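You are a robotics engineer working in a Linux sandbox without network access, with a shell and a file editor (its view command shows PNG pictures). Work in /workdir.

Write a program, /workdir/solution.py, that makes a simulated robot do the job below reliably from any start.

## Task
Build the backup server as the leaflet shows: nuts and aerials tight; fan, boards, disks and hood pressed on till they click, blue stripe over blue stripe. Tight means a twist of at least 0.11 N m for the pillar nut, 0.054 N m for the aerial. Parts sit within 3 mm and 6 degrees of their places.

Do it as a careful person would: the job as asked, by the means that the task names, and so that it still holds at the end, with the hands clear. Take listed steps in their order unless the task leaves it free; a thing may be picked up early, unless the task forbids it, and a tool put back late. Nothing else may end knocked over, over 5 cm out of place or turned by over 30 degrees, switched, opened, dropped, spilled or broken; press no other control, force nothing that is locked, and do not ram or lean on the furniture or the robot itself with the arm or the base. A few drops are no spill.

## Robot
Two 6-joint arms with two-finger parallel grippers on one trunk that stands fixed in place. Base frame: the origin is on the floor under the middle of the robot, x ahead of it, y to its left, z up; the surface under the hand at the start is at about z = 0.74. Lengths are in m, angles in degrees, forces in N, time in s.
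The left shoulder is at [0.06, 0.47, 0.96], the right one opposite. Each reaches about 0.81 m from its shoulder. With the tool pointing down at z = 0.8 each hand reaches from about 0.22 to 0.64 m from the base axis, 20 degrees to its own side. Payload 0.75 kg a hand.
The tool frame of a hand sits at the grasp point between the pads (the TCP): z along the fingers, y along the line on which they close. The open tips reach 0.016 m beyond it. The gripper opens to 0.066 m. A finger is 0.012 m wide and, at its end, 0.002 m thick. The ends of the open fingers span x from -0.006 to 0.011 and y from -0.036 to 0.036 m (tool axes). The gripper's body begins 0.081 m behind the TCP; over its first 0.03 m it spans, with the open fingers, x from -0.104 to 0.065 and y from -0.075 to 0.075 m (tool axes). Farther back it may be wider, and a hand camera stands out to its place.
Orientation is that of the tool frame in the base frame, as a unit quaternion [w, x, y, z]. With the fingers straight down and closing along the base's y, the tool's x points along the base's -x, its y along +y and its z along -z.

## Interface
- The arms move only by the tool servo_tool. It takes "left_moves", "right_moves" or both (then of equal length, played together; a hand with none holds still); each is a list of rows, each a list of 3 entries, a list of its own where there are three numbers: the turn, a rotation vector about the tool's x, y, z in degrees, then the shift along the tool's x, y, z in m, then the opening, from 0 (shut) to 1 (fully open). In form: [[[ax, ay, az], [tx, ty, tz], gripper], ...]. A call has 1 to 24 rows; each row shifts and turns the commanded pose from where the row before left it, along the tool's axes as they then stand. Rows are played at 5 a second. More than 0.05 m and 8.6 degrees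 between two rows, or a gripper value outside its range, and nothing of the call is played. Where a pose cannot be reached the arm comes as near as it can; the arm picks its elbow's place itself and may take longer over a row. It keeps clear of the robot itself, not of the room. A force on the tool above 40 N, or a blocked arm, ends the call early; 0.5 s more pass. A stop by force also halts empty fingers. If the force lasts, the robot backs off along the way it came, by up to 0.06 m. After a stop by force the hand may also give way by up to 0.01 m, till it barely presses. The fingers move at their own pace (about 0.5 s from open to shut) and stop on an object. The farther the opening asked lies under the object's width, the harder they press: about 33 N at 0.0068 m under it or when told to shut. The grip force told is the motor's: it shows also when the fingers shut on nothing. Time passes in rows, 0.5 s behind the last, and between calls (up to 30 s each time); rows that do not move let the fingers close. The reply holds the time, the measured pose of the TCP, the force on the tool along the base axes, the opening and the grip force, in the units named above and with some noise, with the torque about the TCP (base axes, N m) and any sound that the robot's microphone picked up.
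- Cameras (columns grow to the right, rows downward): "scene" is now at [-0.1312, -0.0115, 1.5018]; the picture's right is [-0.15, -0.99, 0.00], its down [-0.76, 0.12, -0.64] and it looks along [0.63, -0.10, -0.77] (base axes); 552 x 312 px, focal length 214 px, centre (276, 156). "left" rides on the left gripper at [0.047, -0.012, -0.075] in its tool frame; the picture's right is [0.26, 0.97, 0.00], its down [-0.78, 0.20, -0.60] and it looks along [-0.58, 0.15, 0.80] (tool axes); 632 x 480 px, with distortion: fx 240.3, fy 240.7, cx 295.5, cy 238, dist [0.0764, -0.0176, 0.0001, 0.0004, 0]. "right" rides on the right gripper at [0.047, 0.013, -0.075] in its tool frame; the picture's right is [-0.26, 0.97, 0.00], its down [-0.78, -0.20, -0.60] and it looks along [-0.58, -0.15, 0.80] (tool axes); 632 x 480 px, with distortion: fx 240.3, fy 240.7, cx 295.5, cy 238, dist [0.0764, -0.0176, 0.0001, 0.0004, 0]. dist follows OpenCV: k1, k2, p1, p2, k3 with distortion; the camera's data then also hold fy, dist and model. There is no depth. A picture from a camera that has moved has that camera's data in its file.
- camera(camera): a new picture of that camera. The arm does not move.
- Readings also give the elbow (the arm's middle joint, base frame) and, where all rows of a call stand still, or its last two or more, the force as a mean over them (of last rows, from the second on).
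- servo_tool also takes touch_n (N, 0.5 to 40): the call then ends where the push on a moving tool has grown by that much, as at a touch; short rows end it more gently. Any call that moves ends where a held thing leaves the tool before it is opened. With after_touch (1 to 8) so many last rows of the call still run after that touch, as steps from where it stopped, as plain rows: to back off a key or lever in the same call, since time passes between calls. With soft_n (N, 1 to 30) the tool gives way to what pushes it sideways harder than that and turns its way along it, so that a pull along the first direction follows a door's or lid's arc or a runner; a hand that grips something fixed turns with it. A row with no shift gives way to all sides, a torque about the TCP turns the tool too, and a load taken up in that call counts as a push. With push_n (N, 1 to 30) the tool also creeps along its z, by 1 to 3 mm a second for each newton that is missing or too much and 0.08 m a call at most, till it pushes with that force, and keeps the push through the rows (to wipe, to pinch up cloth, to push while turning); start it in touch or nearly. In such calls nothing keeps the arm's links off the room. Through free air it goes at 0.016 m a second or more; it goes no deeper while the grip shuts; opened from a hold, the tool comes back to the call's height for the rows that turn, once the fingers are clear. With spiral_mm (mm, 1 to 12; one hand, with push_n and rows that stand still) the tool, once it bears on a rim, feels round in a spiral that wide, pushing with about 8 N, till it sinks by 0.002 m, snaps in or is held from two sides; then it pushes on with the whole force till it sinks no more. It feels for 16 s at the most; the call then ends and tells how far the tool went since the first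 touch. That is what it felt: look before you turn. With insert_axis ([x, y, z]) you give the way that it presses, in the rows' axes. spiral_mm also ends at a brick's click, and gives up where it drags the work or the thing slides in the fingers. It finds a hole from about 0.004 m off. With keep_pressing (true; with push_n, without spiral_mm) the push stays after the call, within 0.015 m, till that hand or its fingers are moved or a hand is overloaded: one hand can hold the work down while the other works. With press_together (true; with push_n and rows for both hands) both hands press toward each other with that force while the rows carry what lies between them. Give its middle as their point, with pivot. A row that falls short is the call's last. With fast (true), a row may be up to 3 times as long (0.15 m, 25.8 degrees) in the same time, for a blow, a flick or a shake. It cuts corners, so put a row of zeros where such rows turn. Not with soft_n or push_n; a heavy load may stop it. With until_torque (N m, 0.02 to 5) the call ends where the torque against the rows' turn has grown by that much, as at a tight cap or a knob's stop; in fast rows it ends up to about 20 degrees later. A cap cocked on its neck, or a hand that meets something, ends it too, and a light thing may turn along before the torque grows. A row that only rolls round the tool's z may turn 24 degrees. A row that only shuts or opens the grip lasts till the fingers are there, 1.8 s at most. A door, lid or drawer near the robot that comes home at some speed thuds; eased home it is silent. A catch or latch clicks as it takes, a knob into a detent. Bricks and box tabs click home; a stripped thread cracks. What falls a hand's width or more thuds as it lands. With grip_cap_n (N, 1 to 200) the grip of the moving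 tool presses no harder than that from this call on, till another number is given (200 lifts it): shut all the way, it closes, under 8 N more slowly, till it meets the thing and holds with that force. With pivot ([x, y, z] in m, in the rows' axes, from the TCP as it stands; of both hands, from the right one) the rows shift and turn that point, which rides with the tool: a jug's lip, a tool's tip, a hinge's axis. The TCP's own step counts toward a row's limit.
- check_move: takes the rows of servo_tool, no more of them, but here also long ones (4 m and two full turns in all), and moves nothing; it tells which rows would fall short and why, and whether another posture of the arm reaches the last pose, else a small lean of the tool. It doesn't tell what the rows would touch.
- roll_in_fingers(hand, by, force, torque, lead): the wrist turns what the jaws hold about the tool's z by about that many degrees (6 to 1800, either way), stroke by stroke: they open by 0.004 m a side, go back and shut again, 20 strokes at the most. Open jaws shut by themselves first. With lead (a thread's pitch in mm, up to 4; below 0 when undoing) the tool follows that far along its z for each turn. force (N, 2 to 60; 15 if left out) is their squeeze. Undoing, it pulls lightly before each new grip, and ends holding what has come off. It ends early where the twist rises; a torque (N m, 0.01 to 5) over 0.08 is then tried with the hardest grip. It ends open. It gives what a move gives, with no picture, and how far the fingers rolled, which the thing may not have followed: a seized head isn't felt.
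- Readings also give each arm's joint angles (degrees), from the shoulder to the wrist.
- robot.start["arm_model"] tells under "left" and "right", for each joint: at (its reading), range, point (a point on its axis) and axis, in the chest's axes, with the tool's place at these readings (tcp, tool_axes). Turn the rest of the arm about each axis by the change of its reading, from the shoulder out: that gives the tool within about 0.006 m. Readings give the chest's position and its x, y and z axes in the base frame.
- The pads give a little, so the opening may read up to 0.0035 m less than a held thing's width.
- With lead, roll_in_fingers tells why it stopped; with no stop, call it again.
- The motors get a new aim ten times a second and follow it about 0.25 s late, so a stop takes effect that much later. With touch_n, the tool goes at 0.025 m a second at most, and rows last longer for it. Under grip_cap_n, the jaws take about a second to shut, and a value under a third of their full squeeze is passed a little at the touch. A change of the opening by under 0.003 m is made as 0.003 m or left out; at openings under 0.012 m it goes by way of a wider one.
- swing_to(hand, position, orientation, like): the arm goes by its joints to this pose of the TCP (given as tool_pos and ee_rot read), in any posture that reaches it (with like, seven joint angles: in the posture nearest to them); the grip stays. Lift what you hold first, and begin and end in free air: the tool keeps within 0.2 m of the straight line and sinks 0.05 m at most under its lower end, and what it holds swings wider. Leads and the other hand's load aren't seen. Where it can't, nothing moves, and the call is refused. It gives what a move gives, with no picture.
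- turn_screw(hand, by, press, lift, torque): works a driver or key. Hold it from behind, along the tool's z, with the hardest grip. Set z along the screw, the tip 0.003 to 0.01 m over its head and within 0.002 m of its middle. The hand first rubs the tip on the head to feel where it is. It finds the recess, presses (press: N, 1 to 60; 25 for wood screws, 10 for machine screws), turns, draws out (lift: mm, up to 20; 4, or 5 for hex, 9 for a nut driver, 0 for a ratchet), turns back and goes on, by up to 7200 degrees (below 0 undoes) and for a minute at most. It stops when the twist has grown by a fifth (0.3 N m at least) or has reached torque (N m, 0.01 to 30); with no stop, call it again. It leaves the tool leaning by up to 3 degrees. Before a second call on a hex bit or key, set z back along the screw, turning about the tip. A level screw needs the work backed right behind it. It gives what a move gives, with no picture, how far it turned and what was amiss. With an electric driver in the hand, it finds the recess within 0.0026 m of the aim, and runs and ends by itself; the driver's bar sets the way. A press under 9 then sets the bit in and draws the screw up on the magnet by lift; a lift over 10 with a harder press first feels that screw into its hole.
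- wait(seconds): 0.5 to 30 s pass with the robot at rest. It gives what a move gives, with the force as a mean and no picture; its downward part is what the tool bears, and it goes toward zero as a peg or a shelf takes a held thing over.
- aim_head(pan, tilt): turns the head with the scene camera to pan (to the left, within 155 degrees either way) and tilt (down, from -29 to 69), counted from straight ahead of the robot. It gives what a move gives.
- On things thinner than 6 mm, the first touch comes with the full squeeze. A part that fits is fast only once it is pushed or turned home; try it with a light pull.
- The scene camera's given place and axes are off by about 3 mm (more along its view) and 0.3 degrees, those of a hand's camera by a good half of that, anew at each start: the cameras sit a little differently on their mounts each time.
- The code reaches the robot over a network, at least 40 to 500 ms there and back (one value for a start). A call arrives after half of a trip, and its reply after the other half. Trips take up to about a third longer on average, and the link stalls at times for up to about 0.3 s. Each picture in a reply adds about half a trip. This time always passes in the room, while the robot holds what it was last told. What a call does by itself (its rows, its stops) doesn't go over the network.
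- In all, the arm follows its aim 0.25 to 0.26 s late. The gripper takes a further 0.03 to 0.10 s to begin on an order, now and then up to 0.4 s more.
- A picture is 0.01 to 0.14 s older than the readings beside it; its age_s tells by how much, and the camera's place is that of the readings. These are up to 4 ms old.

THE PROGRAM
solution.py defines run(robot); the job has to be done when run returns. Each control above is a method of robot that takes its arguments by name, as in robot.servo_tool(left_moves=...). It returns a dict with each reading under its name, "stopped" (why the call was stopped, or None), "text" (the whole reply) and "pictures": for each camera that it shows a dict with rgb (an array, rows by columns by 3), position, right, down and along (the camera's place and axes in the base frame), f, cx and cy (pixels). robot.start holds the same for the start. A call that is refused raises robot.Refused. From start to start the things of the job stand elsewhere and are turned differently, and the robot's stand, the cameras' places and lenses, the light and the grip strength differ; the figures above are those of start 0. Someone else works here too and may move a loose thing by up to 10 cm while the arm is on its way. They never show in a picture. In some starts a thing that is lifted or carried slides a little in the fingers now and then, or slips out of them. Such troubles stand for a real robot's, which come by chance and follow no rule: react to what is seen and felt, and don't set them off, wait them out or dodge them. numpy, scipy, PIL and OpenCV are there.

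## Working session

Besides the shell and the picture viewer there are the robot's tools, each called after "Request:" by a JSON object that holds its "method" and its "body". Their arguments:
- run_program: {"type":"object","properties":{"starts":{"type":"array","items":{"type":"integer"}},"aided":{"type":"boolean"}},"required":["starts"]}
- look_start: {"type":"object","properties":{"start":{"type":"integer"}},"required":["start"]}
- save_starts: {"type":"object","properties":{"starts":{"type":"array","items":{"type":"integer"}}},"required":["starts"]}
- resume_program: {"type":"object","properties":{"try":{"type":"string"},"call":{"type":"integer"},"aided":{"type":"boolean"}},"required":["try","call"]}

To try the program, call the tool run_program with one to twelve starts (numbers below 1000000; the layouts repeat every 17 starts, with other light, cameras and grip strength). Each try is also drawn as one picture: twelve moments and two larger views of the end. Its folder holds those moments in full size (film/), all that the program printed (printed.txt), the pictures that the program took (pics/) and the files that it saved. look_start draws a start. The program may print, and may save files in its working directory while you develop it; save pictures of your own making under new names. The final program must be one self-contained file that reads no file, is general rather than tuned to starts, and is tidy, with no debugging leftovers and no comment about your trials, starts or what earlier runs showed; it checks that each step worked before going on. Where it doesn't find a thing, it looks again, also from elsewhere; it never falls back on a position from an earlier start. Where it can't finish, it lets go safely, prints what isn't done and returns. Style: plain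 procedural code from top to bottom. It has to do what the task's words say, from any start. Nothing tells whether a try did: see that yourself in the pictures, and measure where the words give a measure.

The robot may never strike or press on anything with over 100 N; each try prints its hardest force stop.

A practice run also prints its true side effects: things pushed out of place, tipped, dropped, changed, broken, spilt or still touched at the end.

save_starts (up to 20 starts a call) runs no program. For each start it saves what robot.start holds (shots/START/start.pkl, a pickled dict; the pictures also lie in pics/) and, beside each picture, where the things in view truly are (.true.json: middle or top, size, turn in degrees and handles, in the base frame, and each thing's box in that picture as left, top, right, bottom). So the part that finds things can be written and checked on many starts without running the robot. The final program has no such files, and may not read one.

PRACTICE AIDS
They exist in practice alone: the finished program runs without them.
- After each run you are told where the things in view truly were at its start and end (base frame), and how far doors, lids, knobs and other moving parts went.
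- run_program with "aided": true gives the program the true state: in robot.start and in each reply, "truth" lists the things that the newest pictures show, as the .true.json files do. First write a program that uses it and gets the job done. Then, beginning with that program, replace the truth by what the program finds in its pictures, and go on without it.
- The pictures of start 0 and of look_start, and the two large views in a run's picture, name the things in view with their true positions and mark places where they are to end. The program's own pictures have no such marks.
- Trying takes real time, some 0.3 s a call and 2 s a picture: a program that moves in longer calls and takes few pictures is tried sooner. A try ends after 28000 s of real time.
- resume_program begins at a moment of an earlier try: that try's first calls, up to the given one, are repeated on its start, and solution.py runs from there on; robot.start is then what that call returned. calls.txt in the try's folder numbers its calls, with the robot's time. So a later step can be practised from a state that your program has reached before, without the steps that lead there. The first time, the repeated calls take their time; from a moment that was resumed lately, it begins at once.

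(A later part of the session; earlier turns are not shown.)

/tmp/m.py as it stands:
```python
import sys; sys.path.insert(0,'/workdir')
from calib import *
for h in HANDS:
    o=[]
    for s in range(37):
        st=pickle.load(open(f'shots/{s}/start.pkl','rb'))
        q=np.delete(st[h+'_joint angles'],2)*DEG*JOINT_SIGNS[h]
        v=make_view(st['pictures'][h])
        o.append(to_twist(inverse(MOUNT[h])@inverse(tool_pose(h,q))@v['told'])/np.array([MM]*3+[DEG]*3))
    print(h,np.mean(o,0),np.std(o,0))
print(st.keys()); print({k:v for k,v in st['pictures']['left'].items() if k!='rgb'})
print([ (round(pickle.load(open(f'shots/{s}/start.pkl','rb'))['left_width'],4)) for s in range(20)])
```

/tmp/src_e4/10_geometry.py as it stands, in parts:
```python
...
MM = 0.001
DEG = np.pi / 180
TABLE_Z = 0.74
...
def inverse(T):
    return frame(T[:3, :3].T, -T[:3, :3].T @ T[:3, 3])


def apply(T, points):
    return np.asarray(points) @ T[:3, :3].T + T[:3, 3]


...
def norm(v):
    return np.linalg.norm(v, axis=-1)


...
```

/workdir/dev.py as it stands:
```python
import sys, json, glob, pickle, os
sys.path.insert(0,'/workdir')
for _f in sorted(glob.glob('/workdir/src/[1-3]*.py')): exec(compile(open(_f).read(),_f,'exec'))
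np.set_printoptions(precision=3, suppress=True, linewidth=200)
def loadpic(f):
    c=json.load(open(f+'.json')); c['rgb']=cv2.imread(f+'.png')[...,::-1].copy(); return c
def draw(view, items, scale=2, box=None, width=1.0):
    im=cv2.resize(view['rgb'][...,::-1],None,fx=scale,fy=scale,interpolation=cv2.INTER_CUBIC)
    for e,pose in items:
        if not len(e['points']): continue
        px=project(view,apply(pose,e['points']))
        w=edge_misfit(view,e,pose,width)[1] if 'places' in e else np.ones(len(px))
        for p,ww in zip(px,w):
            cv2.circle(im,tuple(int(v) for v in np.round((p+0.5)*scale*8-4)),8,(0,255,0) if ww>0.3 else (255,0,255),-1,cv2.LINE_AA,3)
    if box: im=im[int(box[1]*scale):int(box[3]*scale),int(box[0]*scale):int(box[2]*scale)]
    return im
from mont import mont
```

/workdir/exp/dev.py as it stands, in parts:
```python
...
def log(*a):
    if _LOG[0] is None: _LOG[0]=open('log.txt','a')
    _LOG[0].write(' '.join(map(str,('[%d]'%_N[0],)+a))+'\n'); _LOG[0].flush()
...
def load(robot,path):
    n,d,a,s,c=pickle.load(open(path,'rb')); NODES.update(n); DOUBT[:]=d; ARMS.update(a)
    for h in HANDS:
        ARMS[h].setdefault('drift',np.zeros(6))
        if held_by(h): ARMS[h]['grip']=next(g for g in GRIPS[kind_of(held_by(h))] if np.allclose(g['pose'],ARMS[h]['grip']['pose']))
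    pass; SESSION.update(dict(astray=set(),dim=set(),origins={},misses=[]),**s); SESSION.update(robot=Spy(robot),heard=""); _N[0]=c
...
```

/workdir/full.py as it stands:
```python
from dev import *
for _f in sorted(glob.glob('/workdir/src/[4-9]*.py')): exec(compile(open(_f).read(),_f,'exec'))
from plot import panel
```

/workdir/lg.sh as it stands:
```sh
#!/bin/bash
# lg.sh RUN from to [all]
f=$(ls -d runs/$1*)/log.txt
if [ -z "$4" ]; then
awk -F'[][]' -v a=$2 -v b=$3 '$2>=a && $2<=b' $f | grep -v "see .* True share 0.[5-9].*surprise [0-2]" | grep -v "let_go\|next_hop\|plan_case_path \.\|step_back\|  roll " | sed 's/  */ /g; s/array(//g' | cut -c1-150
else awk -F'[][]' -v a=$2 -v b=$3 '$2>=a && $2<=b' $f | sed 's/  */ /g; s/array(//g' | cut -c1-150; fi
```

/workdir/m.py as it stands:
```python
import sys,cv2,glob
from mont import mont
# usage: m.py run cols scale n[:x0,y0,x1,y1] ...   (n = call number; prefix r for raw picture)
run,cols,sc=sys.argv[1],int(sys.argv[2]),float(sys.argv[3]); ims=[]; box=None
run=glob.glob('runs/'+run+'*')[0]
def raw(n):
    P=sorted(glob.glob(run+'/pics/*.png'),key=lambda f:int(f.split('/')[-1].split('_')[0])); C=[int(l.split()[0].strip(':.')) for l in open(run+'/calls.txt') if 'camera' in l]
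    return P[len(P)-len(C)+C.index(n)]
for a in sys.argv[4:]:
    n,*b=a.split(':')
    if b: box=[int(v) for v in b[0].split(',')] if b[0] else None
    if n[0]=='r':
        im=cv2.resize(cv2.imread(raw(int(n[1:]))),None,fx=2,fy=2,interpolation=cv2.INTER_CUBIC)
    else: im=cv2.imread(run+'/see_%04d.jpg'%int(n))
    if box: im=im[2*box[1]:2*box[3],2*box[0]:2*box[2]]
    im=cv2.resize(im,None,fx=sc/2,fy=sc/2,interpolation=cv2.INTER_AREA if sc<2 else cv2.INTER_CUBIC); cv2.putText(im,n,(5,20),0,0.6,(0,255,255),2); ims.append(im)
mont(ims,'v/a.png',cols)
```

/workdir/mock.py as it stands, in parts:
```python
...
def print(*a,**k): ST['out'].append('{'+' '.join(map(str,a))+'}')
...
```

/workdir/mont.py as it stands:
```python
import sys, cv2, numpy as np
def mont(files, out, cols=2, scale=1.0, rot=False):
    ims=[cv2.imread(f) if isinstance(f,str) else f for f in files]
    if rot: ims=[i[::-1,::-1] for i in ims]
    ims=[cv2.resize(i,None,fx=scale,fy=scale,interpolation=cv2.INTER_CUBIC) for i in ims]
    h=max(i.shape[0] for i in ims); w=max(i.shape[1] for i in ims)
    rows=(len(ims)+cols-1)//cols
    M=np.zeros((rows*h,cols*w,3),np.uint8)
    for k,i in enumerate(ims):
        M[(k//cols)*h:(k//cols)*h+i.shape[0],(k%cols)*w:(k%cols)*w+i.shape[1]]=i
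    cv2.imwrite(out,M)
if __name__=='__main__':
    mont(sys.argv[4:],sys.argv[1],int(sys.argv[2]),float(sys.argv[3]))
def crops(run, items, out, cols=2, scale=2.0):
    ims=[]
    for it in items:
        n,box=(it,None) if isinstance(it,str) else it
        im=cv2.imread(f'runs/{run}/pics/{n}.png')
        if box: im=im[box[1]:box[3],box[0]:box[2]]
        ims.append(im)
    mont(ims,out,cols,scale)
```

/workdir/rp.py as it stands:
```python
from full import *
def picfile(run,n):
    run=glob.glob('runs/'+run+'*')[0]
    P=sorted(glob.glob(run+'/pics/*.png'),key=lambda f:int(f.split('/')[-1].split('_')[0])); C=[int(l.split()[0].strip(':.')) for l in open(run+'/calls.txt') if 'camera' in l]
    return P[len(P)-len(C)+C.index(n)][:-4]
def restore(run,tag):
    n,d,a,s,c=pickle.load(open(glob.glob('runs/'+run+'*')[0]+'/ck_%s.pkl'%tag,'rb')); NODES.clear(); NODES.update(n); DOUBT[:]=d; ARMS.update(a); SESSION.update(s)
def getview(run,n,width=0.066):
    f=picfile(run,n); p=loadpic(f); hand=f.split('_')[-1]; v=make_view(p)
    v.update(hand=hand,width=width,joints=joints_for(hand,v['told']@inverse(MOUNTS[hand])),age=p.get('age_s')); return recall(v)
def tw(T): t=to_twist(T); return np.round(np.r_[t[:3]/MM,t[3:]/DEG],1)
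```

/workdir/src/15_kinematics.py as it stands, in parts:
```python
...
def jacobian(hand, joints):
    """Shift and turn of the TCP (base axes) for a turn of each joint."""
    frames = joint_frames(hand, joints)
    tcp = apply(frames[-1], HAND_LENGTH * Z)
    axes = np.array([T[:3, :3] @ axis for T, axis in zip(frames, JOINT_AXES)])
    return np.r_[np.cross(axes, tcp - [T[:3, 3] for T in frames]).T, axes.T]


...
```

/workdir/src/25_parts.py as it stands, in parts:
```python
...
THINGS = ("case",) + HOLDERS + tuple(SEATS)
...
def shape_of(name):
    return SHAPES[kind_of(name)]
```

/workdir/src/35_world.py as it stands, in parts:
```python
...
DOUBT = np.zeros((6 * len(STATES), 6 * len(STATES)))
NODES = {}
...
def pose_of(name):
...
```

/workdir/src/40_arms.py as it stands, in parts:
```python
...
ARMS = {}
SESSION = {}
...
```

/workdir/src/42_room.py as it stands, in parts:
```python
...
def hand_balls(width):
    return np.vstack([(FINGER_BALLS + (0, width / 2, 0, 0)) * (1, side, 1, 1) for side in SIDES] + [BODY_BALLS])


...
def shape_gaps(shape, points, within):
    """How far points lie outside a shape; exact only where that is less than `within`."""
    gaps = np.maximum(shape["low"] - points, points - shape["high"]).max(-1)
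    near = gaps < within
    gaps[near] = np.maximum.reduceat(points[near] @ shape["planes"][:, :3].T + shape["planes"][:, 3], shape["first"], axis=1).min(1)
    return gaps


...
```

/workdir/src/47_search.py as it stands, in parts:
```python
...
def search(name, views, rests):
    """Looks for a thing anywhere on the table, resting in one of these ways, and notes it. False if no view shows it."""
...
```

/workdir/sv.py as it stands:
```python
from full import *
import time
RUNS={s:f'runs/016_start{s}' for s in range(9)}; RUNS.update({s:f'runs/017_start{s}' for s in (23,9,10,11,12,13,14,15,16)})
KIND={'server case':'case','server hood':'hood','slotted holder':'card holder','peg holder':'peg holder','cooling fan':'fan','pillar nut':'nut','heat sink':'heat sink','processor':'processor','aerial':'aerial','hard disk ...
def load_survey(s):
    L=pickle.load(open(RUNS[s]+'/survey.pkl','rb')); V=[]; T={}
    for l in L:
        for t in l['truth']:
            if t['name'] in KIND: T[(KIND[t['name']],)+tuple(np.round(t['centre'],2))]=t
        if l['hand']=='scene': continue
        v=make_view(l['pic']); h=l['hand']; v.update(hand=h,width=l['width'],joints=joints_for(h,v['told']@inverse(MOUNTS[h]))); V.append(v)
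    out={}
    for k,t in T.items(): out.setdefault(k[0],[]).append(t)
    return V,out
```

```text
truly, at the end (base frame, m): server case middle [0.348, 0.033, 0.757], turned -98.0 degrees; server hood middle [0.348, 0.033, 0.802], turned -99.0 degrees; aerial middle [0.411, 0.1, 0.882], turned 156.0 degrees; aerial middle [0.388, -0.049, 0.882], turned 86.0 degrees; webcam middle [0.325, 0.425, 0.749], turned -6.0 degrees; brown pizza box left front ear middle [0.278, 0.581, 0.741], turned to -0.0 degrees (shut 90.0, open 0.0); brown pizza box inner wall middle [0.385, 0.524, 0.741], turned to -0.0 degrees (shut 90.0, open 0.0); brown pizza box wall top middle [0.385, 0.552, 0.741], turned to -0.0 degrees (shut 90.0, open 0.0); brown pizza box front wall middle [0.385, 0.581, 0.741], turned to -0.0 degrees (shut 90.0, open 0.0); usb hub middle [0.455, 0.43, 0.748], turned 5.0 degrees; brown pizza box left side middle [0.278, 0.688, 0.741], turned to -0.0 degrees (shut 90.0, open 0.0); brown pizza box right front ear middle [0.492, 0.581, 0.741], turned to -0.0 degrees (shut 90.0, open 0.0); brown pizza box middle [0.385, 0.688, 0.741], turned 0.0 degrees; slotted holder middle [0.372, 0.228, 0.754], turned -95.0 degrees; brown pizza box right side middle [0.492, 0.688, 0.741], turned to -0.0 degrees (shut 90.0, open 0.0); brown pizza box left back ear middle [0.278, 0.795, 0.741], turned to 0.0 degrees (shut 90.0, open 0.0)
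truly, parts that move: brown pizza box left front ear turns from 90 (shut) to 0 (open) degrees: -0 at the start, -0 to -0 on the way, -0 at the end; brown pizza box inner wall turns from 90 (shut) to 0 (open) degrees: -0 at the start, -0 to -0 on the way, -0 at the end; brown pizza box wall top turns from 90 (shut) to 0 (open) degrees: -0 at the start, -0 to -0 on the way, -0 at the end; brown pizza box front wall turns from 90 (shut) to 0 (open) degrees: -0 at the start, -0 to -0 on the way, -0 at the end; brown pizza box left side turns from 90 (shut) to 0 (open) degrees: -0 at the start, -0 to -0 on the way, -0 at the end; brown pizza box right front ear turns from 90 (shut) to 0 (open) degrees: -0 at the start, -0 to -0 on the way, -0 at the end; brown pizza box right side turns from 90 (shut) to 0 (open) degrees: -0 at the start, -0 to -0 on the way, -0 at the end; brown pizza box left back ear turns from 90 (shut) to 0 (open) degrees: 0 at the start, 0 to 0 on the way, 0 at the end
[145] Setback with the processor: the processor is not where it was
[201] Setback with the heat sink: the heat sink is not where it was
[956] The server is built.

start 143: the program ran to its end; ended at 1540 s after 914 calls; force stops 0; side effects: none; picture: runs/060_start143/film.png
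truly, at the start (base frame, m): server case middle [0.562, 0.002, 0.757], turned -85.0 degrees; processor middle [0.317, -0.055, 0.764], turned -82.0 degrees; heat sink middle [0.334, 0.054, 0.753], turned 38.0 degrees; pillar nut middle [0.342, -0.137, 0.761], turned -24.0 degrees; pillar nut middle [0.391, -0.328, 0.747], turned -117.0 degrees; cooling fan middle [0.318, 0.191, 0.746], turned -98.0 degrees; memory module middle [0.461, 0.222, 0.769], turned -87.0 degrees; memory module middle [0.463, 0.178, 0.769], turned -87.0 degrees; wireless card middle [0.399, 0.196, 0.77], turned -87.0 degrees; hard disk middle [0.578, 0.228, 0.789], turned -87.0 degrees; hard disk middle [0.58, 0.184, 0.789], turned -87.0 degrees; server hood middle [0.543, -0.24, 0.792], turned 6.0 degrees; aerial middle [0.335, -0.19, 0.796], turned -82.0 degrees; aerial middle [0.341, -0.235, 0.796], turned -82.0 degrees; peg holder middle [0.329, -0.141, 0.751], turned -82.0 degrees; slotted holder middle [0.512, 0.202, 0.754], turned -87.0 degrees
truly, at the end (base frame, m): server case middle [0.38, 0.078, 0.757], turned -5.0 degrees; server hood middle [0.38, 0.078, 0.802], turned -5.0 degrees; aerial middle [0.31, 0.137, 0.882], turned 25.0 degrees; aerial middle [0.46, 0.124, 0.882], turned 72.0 degrees; brown pizza box left front ear middle [0.378, 0.531, 0.741], turned to -0.0 degrees (shut 90.0, open 0.0); webcam middle [0.425, 0.375, 0.749], turned -6.0 degrees; brown pizza box left side middle [0.378, 0.638, 0.741], turned to -0.0 degrees (shut 90.0, open 0.0); brown pizza box inner wall middle [0.485, 0.474, 0.741], turned to -0.0 degrees (shut 90.0, open 0.0); brown pizza box wall top middle [0.485, 0.502, 0.741], turned to -0.0 degrees (shut 90.0, open 0.0); brown pizza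 box front wall middle [0.485, 0.531, 0.741], turned to -0.0 degrees (shut 90.0, open 0.0); brown pizza box middle [0.485, 0.638, 0.741], turned 0.0 degrees; usb hub middle [0.555, 0.38, 0.748], turned 5.0 degrees; brown pizza box left back ear middle [0.378, 0.745, 0.741], turned to 0.0 degrees (shut 90.0, open 0.0); brown pizza box right front ear middle [0.592, 0.531, 0.741], turned to -0.0 degrees (shut 90.0, open 0.0); peg holder middle [0.329, -0.141, 0.751], turned -82.0 degrees
truly, parts that move: brown pizza box left front ear turns from 90 (shut) to 0 (open) degrees: -0 at the start, -0 to -0 on the way, -0 at the end; brown pizza box left side turns from 90 (shut) to 0 (open) degrees: -0 at the start, -0 to -0 on the way, -0 at the end; brown pizza box inner wall turns from 90 (shut) to 0 (open) degrees: -0 at the start, -0 to -0 on the way, -0 at the end; brown pizza box wall top turns from 90 (shut) to 0 (open) degrees: -0 at the start, -0 to -0 on the way, -0 at the end; brown pizza box front wall turns from 90 (shut) to 0 (open) degrees: -0 at the start, -0 to -0 on the way, -0 at the end; brown pizza box left back ear turns from 90 (shut) to 0 (open) degrees: 0 at the start, 0 to 0 on the way, 0 at the end; brown pizza box right front ear turns from 90 (shut) to 0 (open) degrees: -0 at the start, -0 to -0 on the way, -0 at the end
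[914] The server is built.
```

```bash
cd /workdir; ./lg.sh 060_start141 185 265 all | grep -v "next_hop\|see case True" | cut -c1-170 | tail -62
```

```text
[187] pick done 14s ('F [-1.1 -0.9 1.2] T [-0.02 0. -0.1 ] w 14.5 sq 33', [ 0.3, 0. , 0.3, -0. , -0.1, 0. ]))
[189] see nut 1 True share 0.43 n 51 surprise 1.9 [ 0.3 0.5 -0.6 0.5 -0.8 -0. ]
[189] held nut 1 [ 1.2 0.1 0.4 -0.2 -1. 0.4] true [0.357, -0.29, 0.781] yaw 176.0 tilt 110 est-true [0. 2. 0.]
[189] put right [ 344 -198 740 -60 0]
[193] see nut 1 True share 0.35 n 41 surprise 0.7 [ 0.2 -0.1 -0.1 -0.1 -0.1 0. ]
[193] held nut 1 [ 1.3 0.1 0.5 -0.1 -1.1 0.3] true [0.342, -0.199, 0.787] yaw 107.0 tilt 2 est-true [1. 3. 1.]
[195] let_go right .
[197] let_go done 1s F [-0.3 -3.3 1.3] T [0.08 0.07 0. ] w 24.6 sq 0
[199] see nut 1 True share 0.60 n 65 surprise 2.9 [-3.2 1. 1.7 -0.2 0. 0.1]
[199] put done 12s F [ 2.5 4.6 -3.3] T [0.1 0.01 0. ] w 24.6 sq 0
[199] pick right nut 1 [ 343 -195 740 -60 0] lean 0 w 15 at [ 0. 0. 29.]
[205] see nut 1 True share 0.69 n 46 surprise 3.3 [ 5.2 -1.8 0.4 -0.2 -0.5 -0. ]
[205] see nut 2 True share 0.76 n 36 surprise 2.5 [-1.3 -1.7 -1.2 -0.6 -0.6 -0. ]
[207] see nut 1 True share 0.71 n 55 surprise 1.4 [ 0.4 -0.2 0.5 -0.2 -0.2 -0. ]
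[210] pick done 10s ('F [-2.7 -2.1 2.5] T [-0.03 -0.01 -0.01] w 14.5 sq 33', [ 0.3, 0. , 0.2, 0. , 0.1, -0. ]))
[212] see nut 1 True share 0.51 n 35 surprise 1.4 [ 0.7 0.1 -0.8 0.3 -0.7 -0. ]
[212] held nut 1 [ 0.5 0.1 0.9 0.3 0.7 -0. ] true [0.342, -0.202, 0.786] yaw 106.0 tilt 0 est-true [ 1. 2. -0.]
[212] line_up right [-33 -44 26 0 0] 0.011800000000000001 False
[215] see nut 1 True share 0.38 n 36 surprise 0.7 [ 0.1 0. 0. 0. -0.3 -0. ]
[215] held nut 1 [ 0.4 0.1 0.9 0.3 1. -0. ] true [0.389, 0.005, 0.822] yaw 174.0 tilt 1 est-true [ 4. -1. 1.]
[217] see nut 1 True share 0.34 n 35 surprise 0.7 [-0.1 -0. -0.2 0. -0.1 -0. ]
[217] held nut 1 [ 0.2 0.1 1. 0.3 1. -0. ] true [0.388, 0.004, 0.796] yaw 173.0 tilt 2 est-true [ 3. -0. 1.]
[218] line_up done 7s [ 0.2 0.1 1. 0.3 1. -0. ]
[220] push to 5.3 2N -> [0.4 3.2 9.1] [ 0.1 -0.1 0.2] F [ 0.2 0.5 -1. ] T [-0.03 0.02 0.04] w 14.5 sq 33
[221] push to 7.6 2N -> [1. 4.2 7.9] [ 0.1 -0.2 0.1] F [0.8 1.3 4.7] T [-0.12 0. 0.07] w 14.5 sq 33
[222] push to 6.4 2N -> [2.4 6.2 4.9] [ 0.4 -0.3 0.1] F [-0.2 2. 0.4] T [-0.01 -0.04 0.06] w 14.5 sq 33
[223] push to 3.4 2N -> [3.5 6.3 1. ] [ 0.2 -0.3 -0. ] F [3.2 4.8 3.7] T [-0.07 0.03 0.05] w 14.5 sq 33
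[224] push to -0.5 2N -> [4.9 7.7 1.1] [ 0.3 -0.3 -0. ] F [3.9 5.5 6.4] T [-0.13 0.01 0.04] w 14.5 sq 33
[229] push to 5.3 2N -> [-0. -0.2 5.2] [ 0.1 -0.3 -0. ] F [-1.7 -2.7 5.4] T [ 0.16 -0.05 -0.01] w 14.5 sq 33
[230] push to 3.7 2N -> [ 0.1 -0.4 5.1] [-0. -0.2 -0. ] F [3.7 4.7 7.8] T [-0.14 0.1 0.03] w 14.5 sq 33
[236] push to 5.3 2N -> [-0.2 1.6 7.9] [ 0.2 -0.4 0. ] F [2. 4.1 9.8] T [-0.24 0.18 -0.03] w 14.5 sq 33
[237] push to 6.4 2N -> [1.6 3.2 8. ] [ 0.6 -0.3 -0.1] F [-5.1 -7.8 2.9] T [ 0.11 -0.02 0.02] w 14.5 sq 32
[240] push to 6.5 2N -> [1. 0.7 8. ] [ 0.3 -0.2 -0.1] F [-5.1 -7.2 3.1] T [ 0. -0.07 0.02] w 14.5 sq 33
[241] push to 6.5 2N -> [2.7 2.3 8.1] [ 0.4 -0.3 -0.1] F [-1.5 -1.4 3.7] T [ 0.02 -0.01 0.03] w 14.5 sq 33
[250] push to 6.6 2N -> [ 0.1 -2.1 5.1] [-0.2 -0. -0.1] F [-4.6 -6.2 1.2] T [ 0.16 -0.18 0.01] w 14.5 sq 33
[251] push to 3.6 2N -> [-0.9 -2.7 5.8] [-0. 0.1 -0.1] F [ 2.1 4.4 -1.4] T [-0.02 -0.03 -0.06] w 14.5 sq 33
[251] start_thread right [-34 -47 27 0 0]
[252] push to 3.4 0N -> [-0.9 -2.9 6.3] [-0.1 0.1 -0.1] F [ 3. 3.1 -3.7] T [ 0.21 -0.11 -0.04] w 14.5 sq 33
[253] roll 155 twist 0.05 w 14.5
[253] start_thread done 3s F [ 7.6 10. -1.2] T [-0.05 0.03 0.05] w 14.5 sq 33
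[254] take_again right nut 1
[255] roll -155 twist -0.02 w 24.6
[260] lose nut 1
[260] MISSED nut 1 wanted 14.8 F [1.4 2.2 1. ] T [-0.1 0.03 0.04] w 0.0 sq 26
[260] PRINT Setback with the nut 1: the nut 1 is not where it was
[260] CHECKPOINT setback1 call 260
[260] step_back
```

```bash
cd /workdir && ./lg.sh 060_start138 296 318 all | cut -c1-170; python3 m.py 060_start138 2 1 $(ls runs/060_start138/see_03{0,1}* | sed 's/.*see_0*//; s/.jpg//' | head -2)
```

```text
[296] roll 10 twist 0.26 w 14.3
[297] roll 12 twist 0.18 w 14.3
[300] BUILT nut 1 True calls 115 real 129 true [0.473, 0.081, 0.783] yaw -149.0 tilt 0 est-true [1. 1. 0.]
[300] CHECKPOINT done nut 1 call 300
[300] next_hop nut 2 . .
[300] next_hop done 11s 
[300] pick left nut 2 [331 137 744 63 82] lean -44 w 15 at [ 0. 0. 28.]
[305] see nut 2 True share 0.71 n 68 surprise 1.8 [-1.6 0.4 0.7 0.4 0. -0. ]
[307] see nut 2 True share 0.68 n 59 surprise 1.3 [ 0.3 0.2 0.2 0.1 0.1 -0.1]
[308] PRINT Setback with the nut 2: the fingers do not get round the nut 2
[308] CHECKPOINT setback1 call 308
[308] step_back
[309] next_hop nut 2 . .
[309] next_hop done 16s 
[309] pick left nut 2 [331 138 745 62 82] lean -44 w 15 at [ 0. 0. 28.]
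[313] see nut 2 True share 0.70 n 66 surprise 0.7 [-0.3 -0.3 0.3 -0. 0. -0. ]
[315] see nut 2 True share 0.66 n 60 surprise 0.8 [ 0. 0.2 0.2 0. 0. -0.1]
[316] PRINT Setback with the nut 2: the fingers do not get round the nut 2
[316] CHECKPOINT setback2 call 316
[316] step_back
[317] next_hop nut 2 . .
[317] next_hop done 14s 
[317] pick left nut 2 [331 138 745 62 82] lean -44 w 15 at [ 0. 0. 28.]
```

View /workdir/v/a.png

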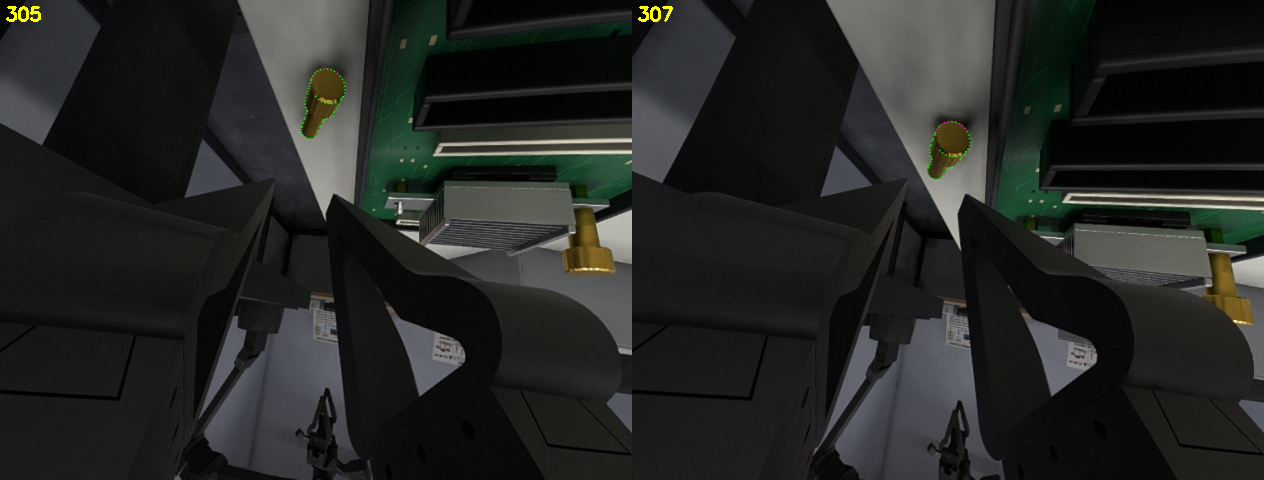

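```bash
cd /workdir && cat t5.py | head -30; cat > t14.py <<'E'
exec(open('full.py').read())
import pickle
def state(run,ck):
    n,d,a,s,c=pickle.load(open(glob.glob('runs/%s*/ck_%s.pkl'%(run,ck))[0],'rb')); NODES.clear(); NODES.update(n); DOUBT[:]=d; ARMS.update(a); SESSION.update(s)
def moves(run):
    f=open(glob.glob('runs/%s*/moves.pkl'%run)[0],'rb'); M=[]
    while True:
        try: M.append(pickle.load(f))
        except EOFError: return M
E
python3 - <<'E'
exec(open('t14.py').read())
np.set_printoptions(precision=1,suppress=True,linewidth=200)
state('060_start138','setback1')
h='left'
for m in moves('060_start138'):
    if 305<=m['n']<=316: print(m['n'],m['by'],m['goal']/DEG,(m['got']-m['goal'])/DEG,jacobian(h,m['goal'])[:3]@(m['got']-m['goal'])/MM)
print(ARMS[h]['force'],ARMS[h]['torque'],ARMS[h]['width'])
T=pose_of(h); print(T[:3,3]/MM,T[:3,:3].T*100)
B=hand_balls(ARMS[h]['width']); P=apply(T,B[:,:3])
for name in THINGS:
    g=shape_gaps(shape_of(name),apply(inverse(pose_of(name)),P),1)-B[:,3]; i=g.argmin()
    if g[i]<0.03: print(name,round(g[i]/MM,1),B[i]/MM,apply(inverse(pose_of(name)),P[i])/MM)
i=(P[:,2]-B[:,3]).argmin(); print('table',(P[i,2]-B[i,3]-TABLE_Z)/MM,B[i]/MM)
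E
python3 - <<'E'
exec(open('/workdir/t14.py').read())
import re
rows=[]
for f in sorted(glob.glob('runs/058*/log.txt')+glob.glob('runs/060*/log.txt')):
    run=f.split('/')[1]; M=moves(run); L=open(f).read().split('\n'); last=None; kind=None; st=False; np_=0
    for l in L:
        m=re.search(r'held (nut|aerial) \d',l)
        if m: kind=m.group(1)
        if 'line_up' in l and 'done' not in l: np_=0
        m=re.search(r'^\[(\d+)\]\s+push to\s+(\S+) (\d+)N -> \[([^\]]*)\].*F \[([^\]]*)\]',l)
        if m:
            n=int(m.group(1)); v=np.array([float(x) for x in m.group(4).split()]); F=np.array([float(x) for x in m.group(5).split()]); np_+=1
            if st:
                mv=[x for x in M if x['n']<=n][-1]
                rows.append((mv['goal'][2]/DEG,run[4:],kind,np_,v[2]-last[2],norm(v[:2]-last[:2]),norm(F[:2]),F[2])); st=False
            last=v
        if re.search(r'\] start_thread',l): st=True
for r in sorted(rows): print('%3.0f %s %s pushes %d dz %.1f dxy %.1f Fxy %.0f Fz %.0f'%r) if r[0]<62 else None
print(len(rows),np.std([r[4] for r in rows if r[0]>=62]),np.max([r[4] for r in rows if r[0]>=62]))
E
```

```text
import sys,glob,pickle
from full import *
from rp import picfile
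from sv import loadpic
np.set_printoptions(precision=1,suppress=True,linewidth=200)
def state(run,ck):
    n,d,a,s,c=pickle.load(open(glob.glob('runs/'+run+'*')[0]+'/ck_%s.pkl'%ck,'rb')); NODES.clear(); NODES.update(n); DOUBT[:]=d; ARMS.update(a); SESSION.update(s)
    b=SESSION['bare']; SESSION['near']=0.14+0.003*np.flatnonzero((b>0).any(1))[0]; return c
def view_at(run,c):
    f=picfile(run,c); h=f.split('_')[-1].split('.')[0]
    v=make_view(loadpic(f.replace('.png',''))); v.update(hand=h,width=ARMS[h]['width'],joints=joints_for(h,v['told']@inverse(MOUNTS[h]))); return recall(v)
if __name__=='__main__':
  for run,ck,name in (('047_start51','setback1','case'),('047_start51','setback2','case'),('047_start54','setback2','case'),('047_start54','setback6','hood')):
    c=state(run,ck); v=view_at(run,c); f=fit_thing(v,name); print(run,c,name,'%.2f'%f['share'],len(f['edges']['points']),f['twist']/np.r_[[MM]*3,[DEG]*3],np.sqrt(np.diag(np.linalg.inv(f['told']+f['trust'])))/np.r_[[MM]*3,[DEG]*3])
    if name=='case':
        notice(v,'case'); f=fit_thing(v,'hood',slip('right' if holder_of('hood')=='right' else 'left',1.5,2)); print('   hood','%.2f'%f['share'],len(f['edges']['points']),f['twist']/np.r_[[MM]*3,[DEG]*3])
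306 pick [-30.4  32.  109.8 -50.8  50.7 129.6] [-0.2 -0.2  0.3  0.3 -0.2 -0. ] [-1.7  0.7 -0.2]
308 pick [-30.3  36.2 109.4 -53.4  48.5 133.7] [ 0.2 -0.9  0.1  0.3  1.2  0.1] [-1.1  0.3  7.1]
309 rise [-30.1  29.3 109.9 -49.6  53.2 128.2] [-0.   0.2 -0.2 -0.1  0.3  0.2] [-0.5 -0.5 -0.5]
311 travel [-30.3  28.8 109.9 -49.   52.7 126.8] [-0.  -0.1 -0.   0.2 -0.   0.1] [0.3 0.2 0.7]
314 pick [-30.3  32.5 109.8 -51.2  50.5 130.3] [-0.1 -0.2  0.1  0.1 -0.1  0.1] [-0.4 -0.1  0.6]
316 pick [-30.2  36.1 109.5 -53.4  48.4 133.8] [ 0.1 -1.1  0.4  0.   0.8  0.3] [-0.7 -0.1  7.6]
[-10.    8.7  17.9] [ 0.1 -0.4  0.2] 0.0227
[344.9 166.8 768.2] [[ 37.4  68.9 -62. ]
 [ 88.  -47.6   0.2]
 [-29.4 -54.6 -78.4]]
case -0.3 [11.3 19.5  3.1  0.4] [41.2 69.7 18.7]
card holder 27.0 [ 54.  13. -84.  13.] [  18.3 -141.6   60.6]
nut 2 3.0 [ 9.3 11.4 14.2  0.1] [ -1.9 -10.3  31.5]
wireless card 14.3 [ 54.  13. -84.  13.] [ 18.3 -29.1  47. ]
table 9.740768224244967 [  8.6 -13.3  16.7   0. ]
 35 start135 nut pushes 5 dz -0.1 dxy 0.2 Fxy 1 Fz 4
 36 start104 nut pushes 5 dz 0.2 dxy 0.6 Fxy 6 Fz -2
 38 start91 aerial pushes 6 dz -0.1 dxy 1.1 Fxy 7 Fz 8
 39 start136 nut pushes 8 dz 0.2 dxy 0.3 Fxy 10 Fz 1
 40 start142 aerial pushes 5 dz -0.1 dxy 0.1 Fxy 13 Fz 1
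 41 start141 nut pushes 14 dz 0.5 dxy 0.2 Fxy 4 Fz -4
 41 start90 nut pushes 12 dz 0.1 dxy 0.1 Fxy 12 Fz 2
 41 start139 nut pushes 5 dz 0.1 dxy 0.0 Fxy 6 Fz 4
 43 start138 nut pushes 6 dz 0.0 dxy 0.1 Fxy 10 Fz 1
 43 start133 aerial pushes 7 dz -0.1 dxy 0.0 Fxy 3 Fz 3
 44 start107 nut pushes 5 dz 0.0 dxy 0.6 Fxy 10 Fz 1
 44 start143 nut pushes 5 dz 0.0 dxy 0.1 Fxy 4 Fz 2
 44 start104 aerial pushes 7 dz 0.0 dxy 0.1 Fxy 6 Fz 6
 44 start137 aerial pushes 5 dz 0.0 dxy 0.3 Fxy 4 Fz 9
 45 start143 aerial pushes 5 dz 0.0 dxy 0.1 Fxy 8 Fz 3
 45 start132 aerial pushes 5 dz 0.0 dxy 0.3 Fxy 11 Fz 1
 45 start108 aerial pushes 5 dz 0.3 dxy 0.2 Fxy 12 Fz -0
 45 start103 aerial pushes 5 dz 0.0 dxy 0.0 Fxy 14 Fz 2
 46 start105 aerial pushes 5 dz 0.1 dxy 0.3 Fxy 4 Fz 0
 46 start134 aerial pushes 5 dz 0.2 dxy 0.2 Fxy 6 Fz 5
 46 start107 aerial pushes 7 dz -0.1 dxy 0.0 Fxy 7 Fz 2
 46 start134 aerial pushes 5 dz 0.0 dxy 0.1 Fxy 9 Fz 2
 47 start90 aerial pushes 9 dz 0.0 dxy 0.2 Fxy 13 Fz 3
 48 start135 aerial pushes 7 dz 0.1 dxy 0.1 Fxy 9 Fz 1
 48 start96 aerial pushes 5 dz 0.0 dxy 0.1 Fxy 11 Fz 1
 48 start107 aerial pushes 5 dz -0.1 dxy 0.1 Fxy 2 Fz 1
 48 start140 aerial pushes 5 dz 0.0 dxy 0.1 Fxy 3 Fz 4
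 50 start103 aerial pushes 7 dz 0.0 dxy 0.1 Fxy 9 Fz 0
 51 start137 nut pushes 11 dz -0.1 dxy 0.5 Fxy 10 Fz 1
 51 start106 aerial pushes 5 dz -0.1 dxy 0.1 Fxy 8 Fz 2
 53 start132 nut pushes 5 dz 0.0 dxy 0.3 Fxy 5 Fz 3
 53 start95 nut pushes 11 dz -0.1 dxy 0.2 Fxy 8 Fz -1
 54 start134 nut pushes 8 dz 0.0 dxy 0.1 Fxy 9 Fz -2
 54 start97 nut pushes 5 dz 0.3 dxy 0.1 Fxy 9 Fz -2
 54 start97 aerial pushes 5 dz 0.2 dxy 0.1 Fxy 4 Fz -3
 54 start137 nut pushes 5 dz 0.0 dxy 0.1 Fxy 3 Fz 5
 55 start136 aerial pushes 11 dz 0.0 dxy 0.1 Fxy 5 Fz 3
 55 start105 aerial pushes 11 dz 0.0 dxy 0.0 Fxy 2 Fz 6
 56 start133 nut pushes 5 dz 0.0 dxy 0.1 Fxy 11 Fz -0
 56 start95 aerial pushes 5 dz 0.0 dxy 0.1 Fxy 3 Fz 4
 57 start136 aerial pushes 5 dz -0.1 dxy 0.4 Fxy 9 Fz 1
 58 start133 aerial pushes 5 dz 0.1 dxy 0.1 Fxy 1 Fz 8
 58 start143 aerial pushes 6 dz 0.0 dxy 0.1 Fxy 10 Fz 1
 58 start104 aerial pushes 5 dz 0.1 dxy 0.1 Fxy 9 Fz -1
 59 start142 nut pushes 5 dz 0.0 dxy 0.2 Fxy 4 Fz 5
 60 start90 aerial pushes 5 dz -0.2 dxy 0.2 Fxy 7 Fz 3
 61 start139 aerial pushes 6 dz 0.0 dxy 0.1 Fxy 5 Fz 3
 61 start108 nut pushes 5 dz 0.0 dxy 0.0 Fxy 1 Fz 7
 62 start91 nut pushes 8 dz 0.0 dxy 0.1 Fxy 1 Fz 8
 62 start96 nut pushes 5 dz -0.1 dxy 0.2 Fxy 4 Fz -4
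90 0.08124038404635968 0.20000000000000018
```

```bash
cd /workdir && wc -l src/*.py && cat src/60_handling.py
```

```text
    80 src/10_geometry.py
    60 src/15_kinematics.py
   125 src/20_shapes.py
   119 src/25_parts.py
   230 src/30_vision.py
   172 src/35_world.py
   198 src/40_arms.py
   115 src/42_room.py
   162 src/45_looking.py
   381 src/47_search.py
   198 src/50_grips.py
   113 src/55_case.py
   165 src/60_handling.py
    94 src/65_ways.py
   315 src/70_fitting.py
    70 src/80_job.py
  2597 total


# ---------------------------------------------------------------- taking and leaving

# The case is drawn with most of its weight taken off the table. The waist is soft, so its aim goes ahead.
DRAWING_HEIGHT, WAIST_LEAD = 5 * MM, 4 * DEG


def reach_for(hand, pose, pivot=np.zeros(3)):
    joints = readings_for(hand, pose, pivot)
    if joint_room(joints) < -4 * DEG:
        raise OutOfReach("a place is beyond the " + hand + " hand's reach")
    return joints


def holding(hand, pose):
    """The joint readings at which the held part has this pose."""
    in_hand = NODES[held_by(hand)]["pose"]
    return reach_for(hand, pose @ inverse(in_hand), in_hand[:3, 3])


def close_on(hand, name, grip):
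    """Shuts the fingers, and breaks off if what they meet is not as wide as this grip should be."""
    set_width(hand, 0)
    if not max(0.2 * grip["width"], grip["width"] - 4.5 * MM) < ARMS[hand]["width"] < grip["width"] + 2.5 * MM:
        set_width(hand, max(grip["opening"], ARMS[hand]["width"] + 6 * MM))
        grip["cost"] += 0.3
        SESSION["misses"].append((name, pose_of(name)[:3, 3]))
        lose(name)


def roomy_opening(name, tool, grip):
    """The opening that keeps the fingers farthest from both the thing and its neighbours."""
    if name == "case" or abs(tool[2, 1]) > 0.05:
        return grip["opening"]
    widths = np.minimum(grip["opening"] + np.arange(0, 11, 2) * MM, FULL_WIDTH)
    return max(widths, key=lambda width: min(clearance(above(tool, 2 * MM), hand_balls(width), [name], table=False), (width - grip["width"]) / 2))


def height_to_clear(name, tool, width):
    """How far the hand must be over its grip to be clear of everything, should it stray sideways."""
    heights = np.arange(15, 91, 3) * MM
    strays = frame(p=heights[:, None, None] * Z + 6 * MM * circle(6))
    clear = clearance(strays @ tool, hand_balls(width), table=False).min(1) > 5 * MM
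    return heights[clear.argmax()] if clear.any() else 0.045


def pick(hand, name, stance, grip):
    """Closes the hand on a thing."""
    offset = inverse(pose_of(name)) @ stance
    tool = offset @ grip["pose"]
    opening = roomy_opening(name, pose_of(name) @ tool, grip)
    height = height_to_clear(name, pose_of(name) @ tool, opening)
    park(other(hand))
    set_width(hand, opening)
    travel(hand, raised(hand, reach_for(hand, pose_of(name) @ tool), height + 0.025))
    loosen(root_of(name), creep(0.5, 0.3))
    look_round(look(hand, name), root_of(name))
    move(hand, [raised(hand, reach_for(hand, pose_of(name) @ tool), height)], 8 * MM)
    look(hand, name)
    goal = reach_for(hand, pose_of(name) @ tool)
    settle(hand, raised(hand, goal, height), 2.5 * MM)
    move(hand, [goal], 6 * MM, free=False)
    if norm(jacobian(hand, goal)[:3] @ (goal - ARMS[hand]["joints"])) > 7 * MM:
        raise Trouble("the fingers do not get round the " + name)
    settle(hand, goal, 0.9 * MM if kind_of(name) in RODS else 1.3 * MM)
    close_on(hand, name, grip)
    SESSION["origins"][name] = dict(NODES[name])
    reframe(name, offset)
    attach(name, hand)
    loosen(name, spread_about(grip["pads"], (0.7, 1.5, 0.7), (2, 0.8 if stance[2, 2] > 0.99 else 2, 2)))
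    insist(hand, name, inverse(grip["pose"]), spread_about(grip["pads"], (30, 0.15, 30), (0.5, 60, 0.5)))
    ARMS[hand].update(grip=grip, load=WEIGHTS.get(kind_of(name), 0.0))
    SESSION["dim"].discard(name)


def on_table(name, shifts):
    """Takes in that a thing stands flat on the table."""
    pose = pose_of(name)
    insist(None, name, flat(pose[0, 3], pose[1, 3], heading(pose)), spread((300, 300, shifts), (0.1, 0.1, 300)))


def let_go(hand, parent):
    """Opens the hand and leaves the part with this parent."""
    relax(hand)
    attach(held_by(hand), parent)
    ARMS[hand]["load"] = 0.0
    set_width(hand, ARMS[hand]["grip"]["opening"])


def back_off(hand, name):
    """Lifts the open hand clear of a part."""
    top, tips = apply(pose_of(name), balls_of(name)[:, :3])[:, 2].max(), apply(pose_of(hand), TIP)[2]
    rise(hand, max(0.04, top - tips + 0.01))


def leave(hand, target):
    """Takes the held thing straight to this place on the table and lets it go there."""
    name, goal = held_by(hand), holding(hand, above(target, 4 * MM))
    move(hand, [goal], 6 * MM)
    settle(hand, goal, 1.5 * MM)
    glide(hand, holding(hand, above(target, -2 * MM)), 6)
    let_go(hand, None)
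    loosen(name, spread(1.5, 3))
    if target[2, 2] > 0.99:
        on_table(name, 0.3)
    back_off(hand, name)
    look(hand, name)


def put(hand, target):
    travel(hand, raised(hand, holding(hand, target), 0.03))
    look_round(look(hand))
    leave(hand, target)


def square_up(hand):
    """Presses the lower edge of the held card on the table. That sets it level and tells how far it has slid."""
    name = held_by(hand)
    poses, tolls = (v.reshape(-1, *v.shape[2:]) for v in resting_places(name, room_map([name])))
    costs = grip_costs(name, poses, [grip is ARMS[hand]["grip"] for grip in GRIPS[kind_of(name)]])[:, HANDS.index(hand)].min(1)
    target = poses[(costs + tolls + norm(poses[:, :2, 3] - pose_of(name)[:2, 3])).argmin()]
    travel(hand, raised(hand, holding(hand, target), 0.025))
    for height in np.arange(15, -6, -5) * MM:
        if pose_of(name)[2, 3] - TABLE_Z < height + 8 * MM or height > 14 * MM:
            glide(hand, holding(hand, above(target, height)), 3)
    for force in (12, 20, 2):
        glide(hand, holding(hand, above(target, pose_of(name)[2, 3] - TABLE_Z)), 2, force)
    loosen(name, spread((0.1, 0.1, 10), 0.1))
    insist(None, name, above(pose_of(name), TABLE_Z - pose_of(name)[2, 3]), spread((300, 300, 0.3), 300))


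def release_case(hand):
    """Lets the case down where it is."""
    pose = pose_of("case")
    ARMS[hand]["load"] = 0.0
    glide(hand, readings_for(hand, flat(pose[0, 3], pose[1, 3], heading(pose)) @ ARMS[hand]["grip"]["pose"]), 6)
    let_go(hand, None)
    loosen("case", spread(3.0, 2.5))
    on_table("case", 0.2)
    rise(hand, 0.05)
    look(hand, "case")


def draw_case(path):
    """Draws the case along these poses, as far as one hold allows. Gives the rest of the path."""
    gain = np.arange(len(path))[:, None, None] - 8 * np.maximum.accumulate(case_grip_costs(path), 0)
    if not np.isfinite(gain[1:].max()):
        raise Trouble("the case is out of reach")
    last, h, g = np.unravel_index(gain[1:].argmax(), gain[1:].shape)
    hand, grip, ahead = HANDS[h], GRIPS["case"][g], np.zeros(6)
    pick(hand, "case", pose_of("case"), grip)
    ARMS[hand]["load"] = 5.0 if abs(grip["pads"][:2, 3]).max() < 0.05 else 3.0
    for step in list(range(3, last - 1, 5)) + [last + 1] * 2:
        goal = readings_for(hand, above(path[step], DRAWING_HEIGHT) @ grip["pose"])
        glide(hand, goal + ahead, 8)
        loosen("case", spread_about(grip["pads"], 1.5, 2.5))
        look(hand, "case")
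        ahead[0] = np.clip(ahead[0] + 0.7 * (goal - ARMS[hand]["joints"])[0], -WAIST_LEAD, WAIST_LEAD)
        if norm(path[step][:3, 3] - pose_of("case")[:3, 3]) > 0.05:
            grip["cost"] += 0.3
            release_case(hand)
            return None
    release_case(hand)
    return path[last + 1:]
```

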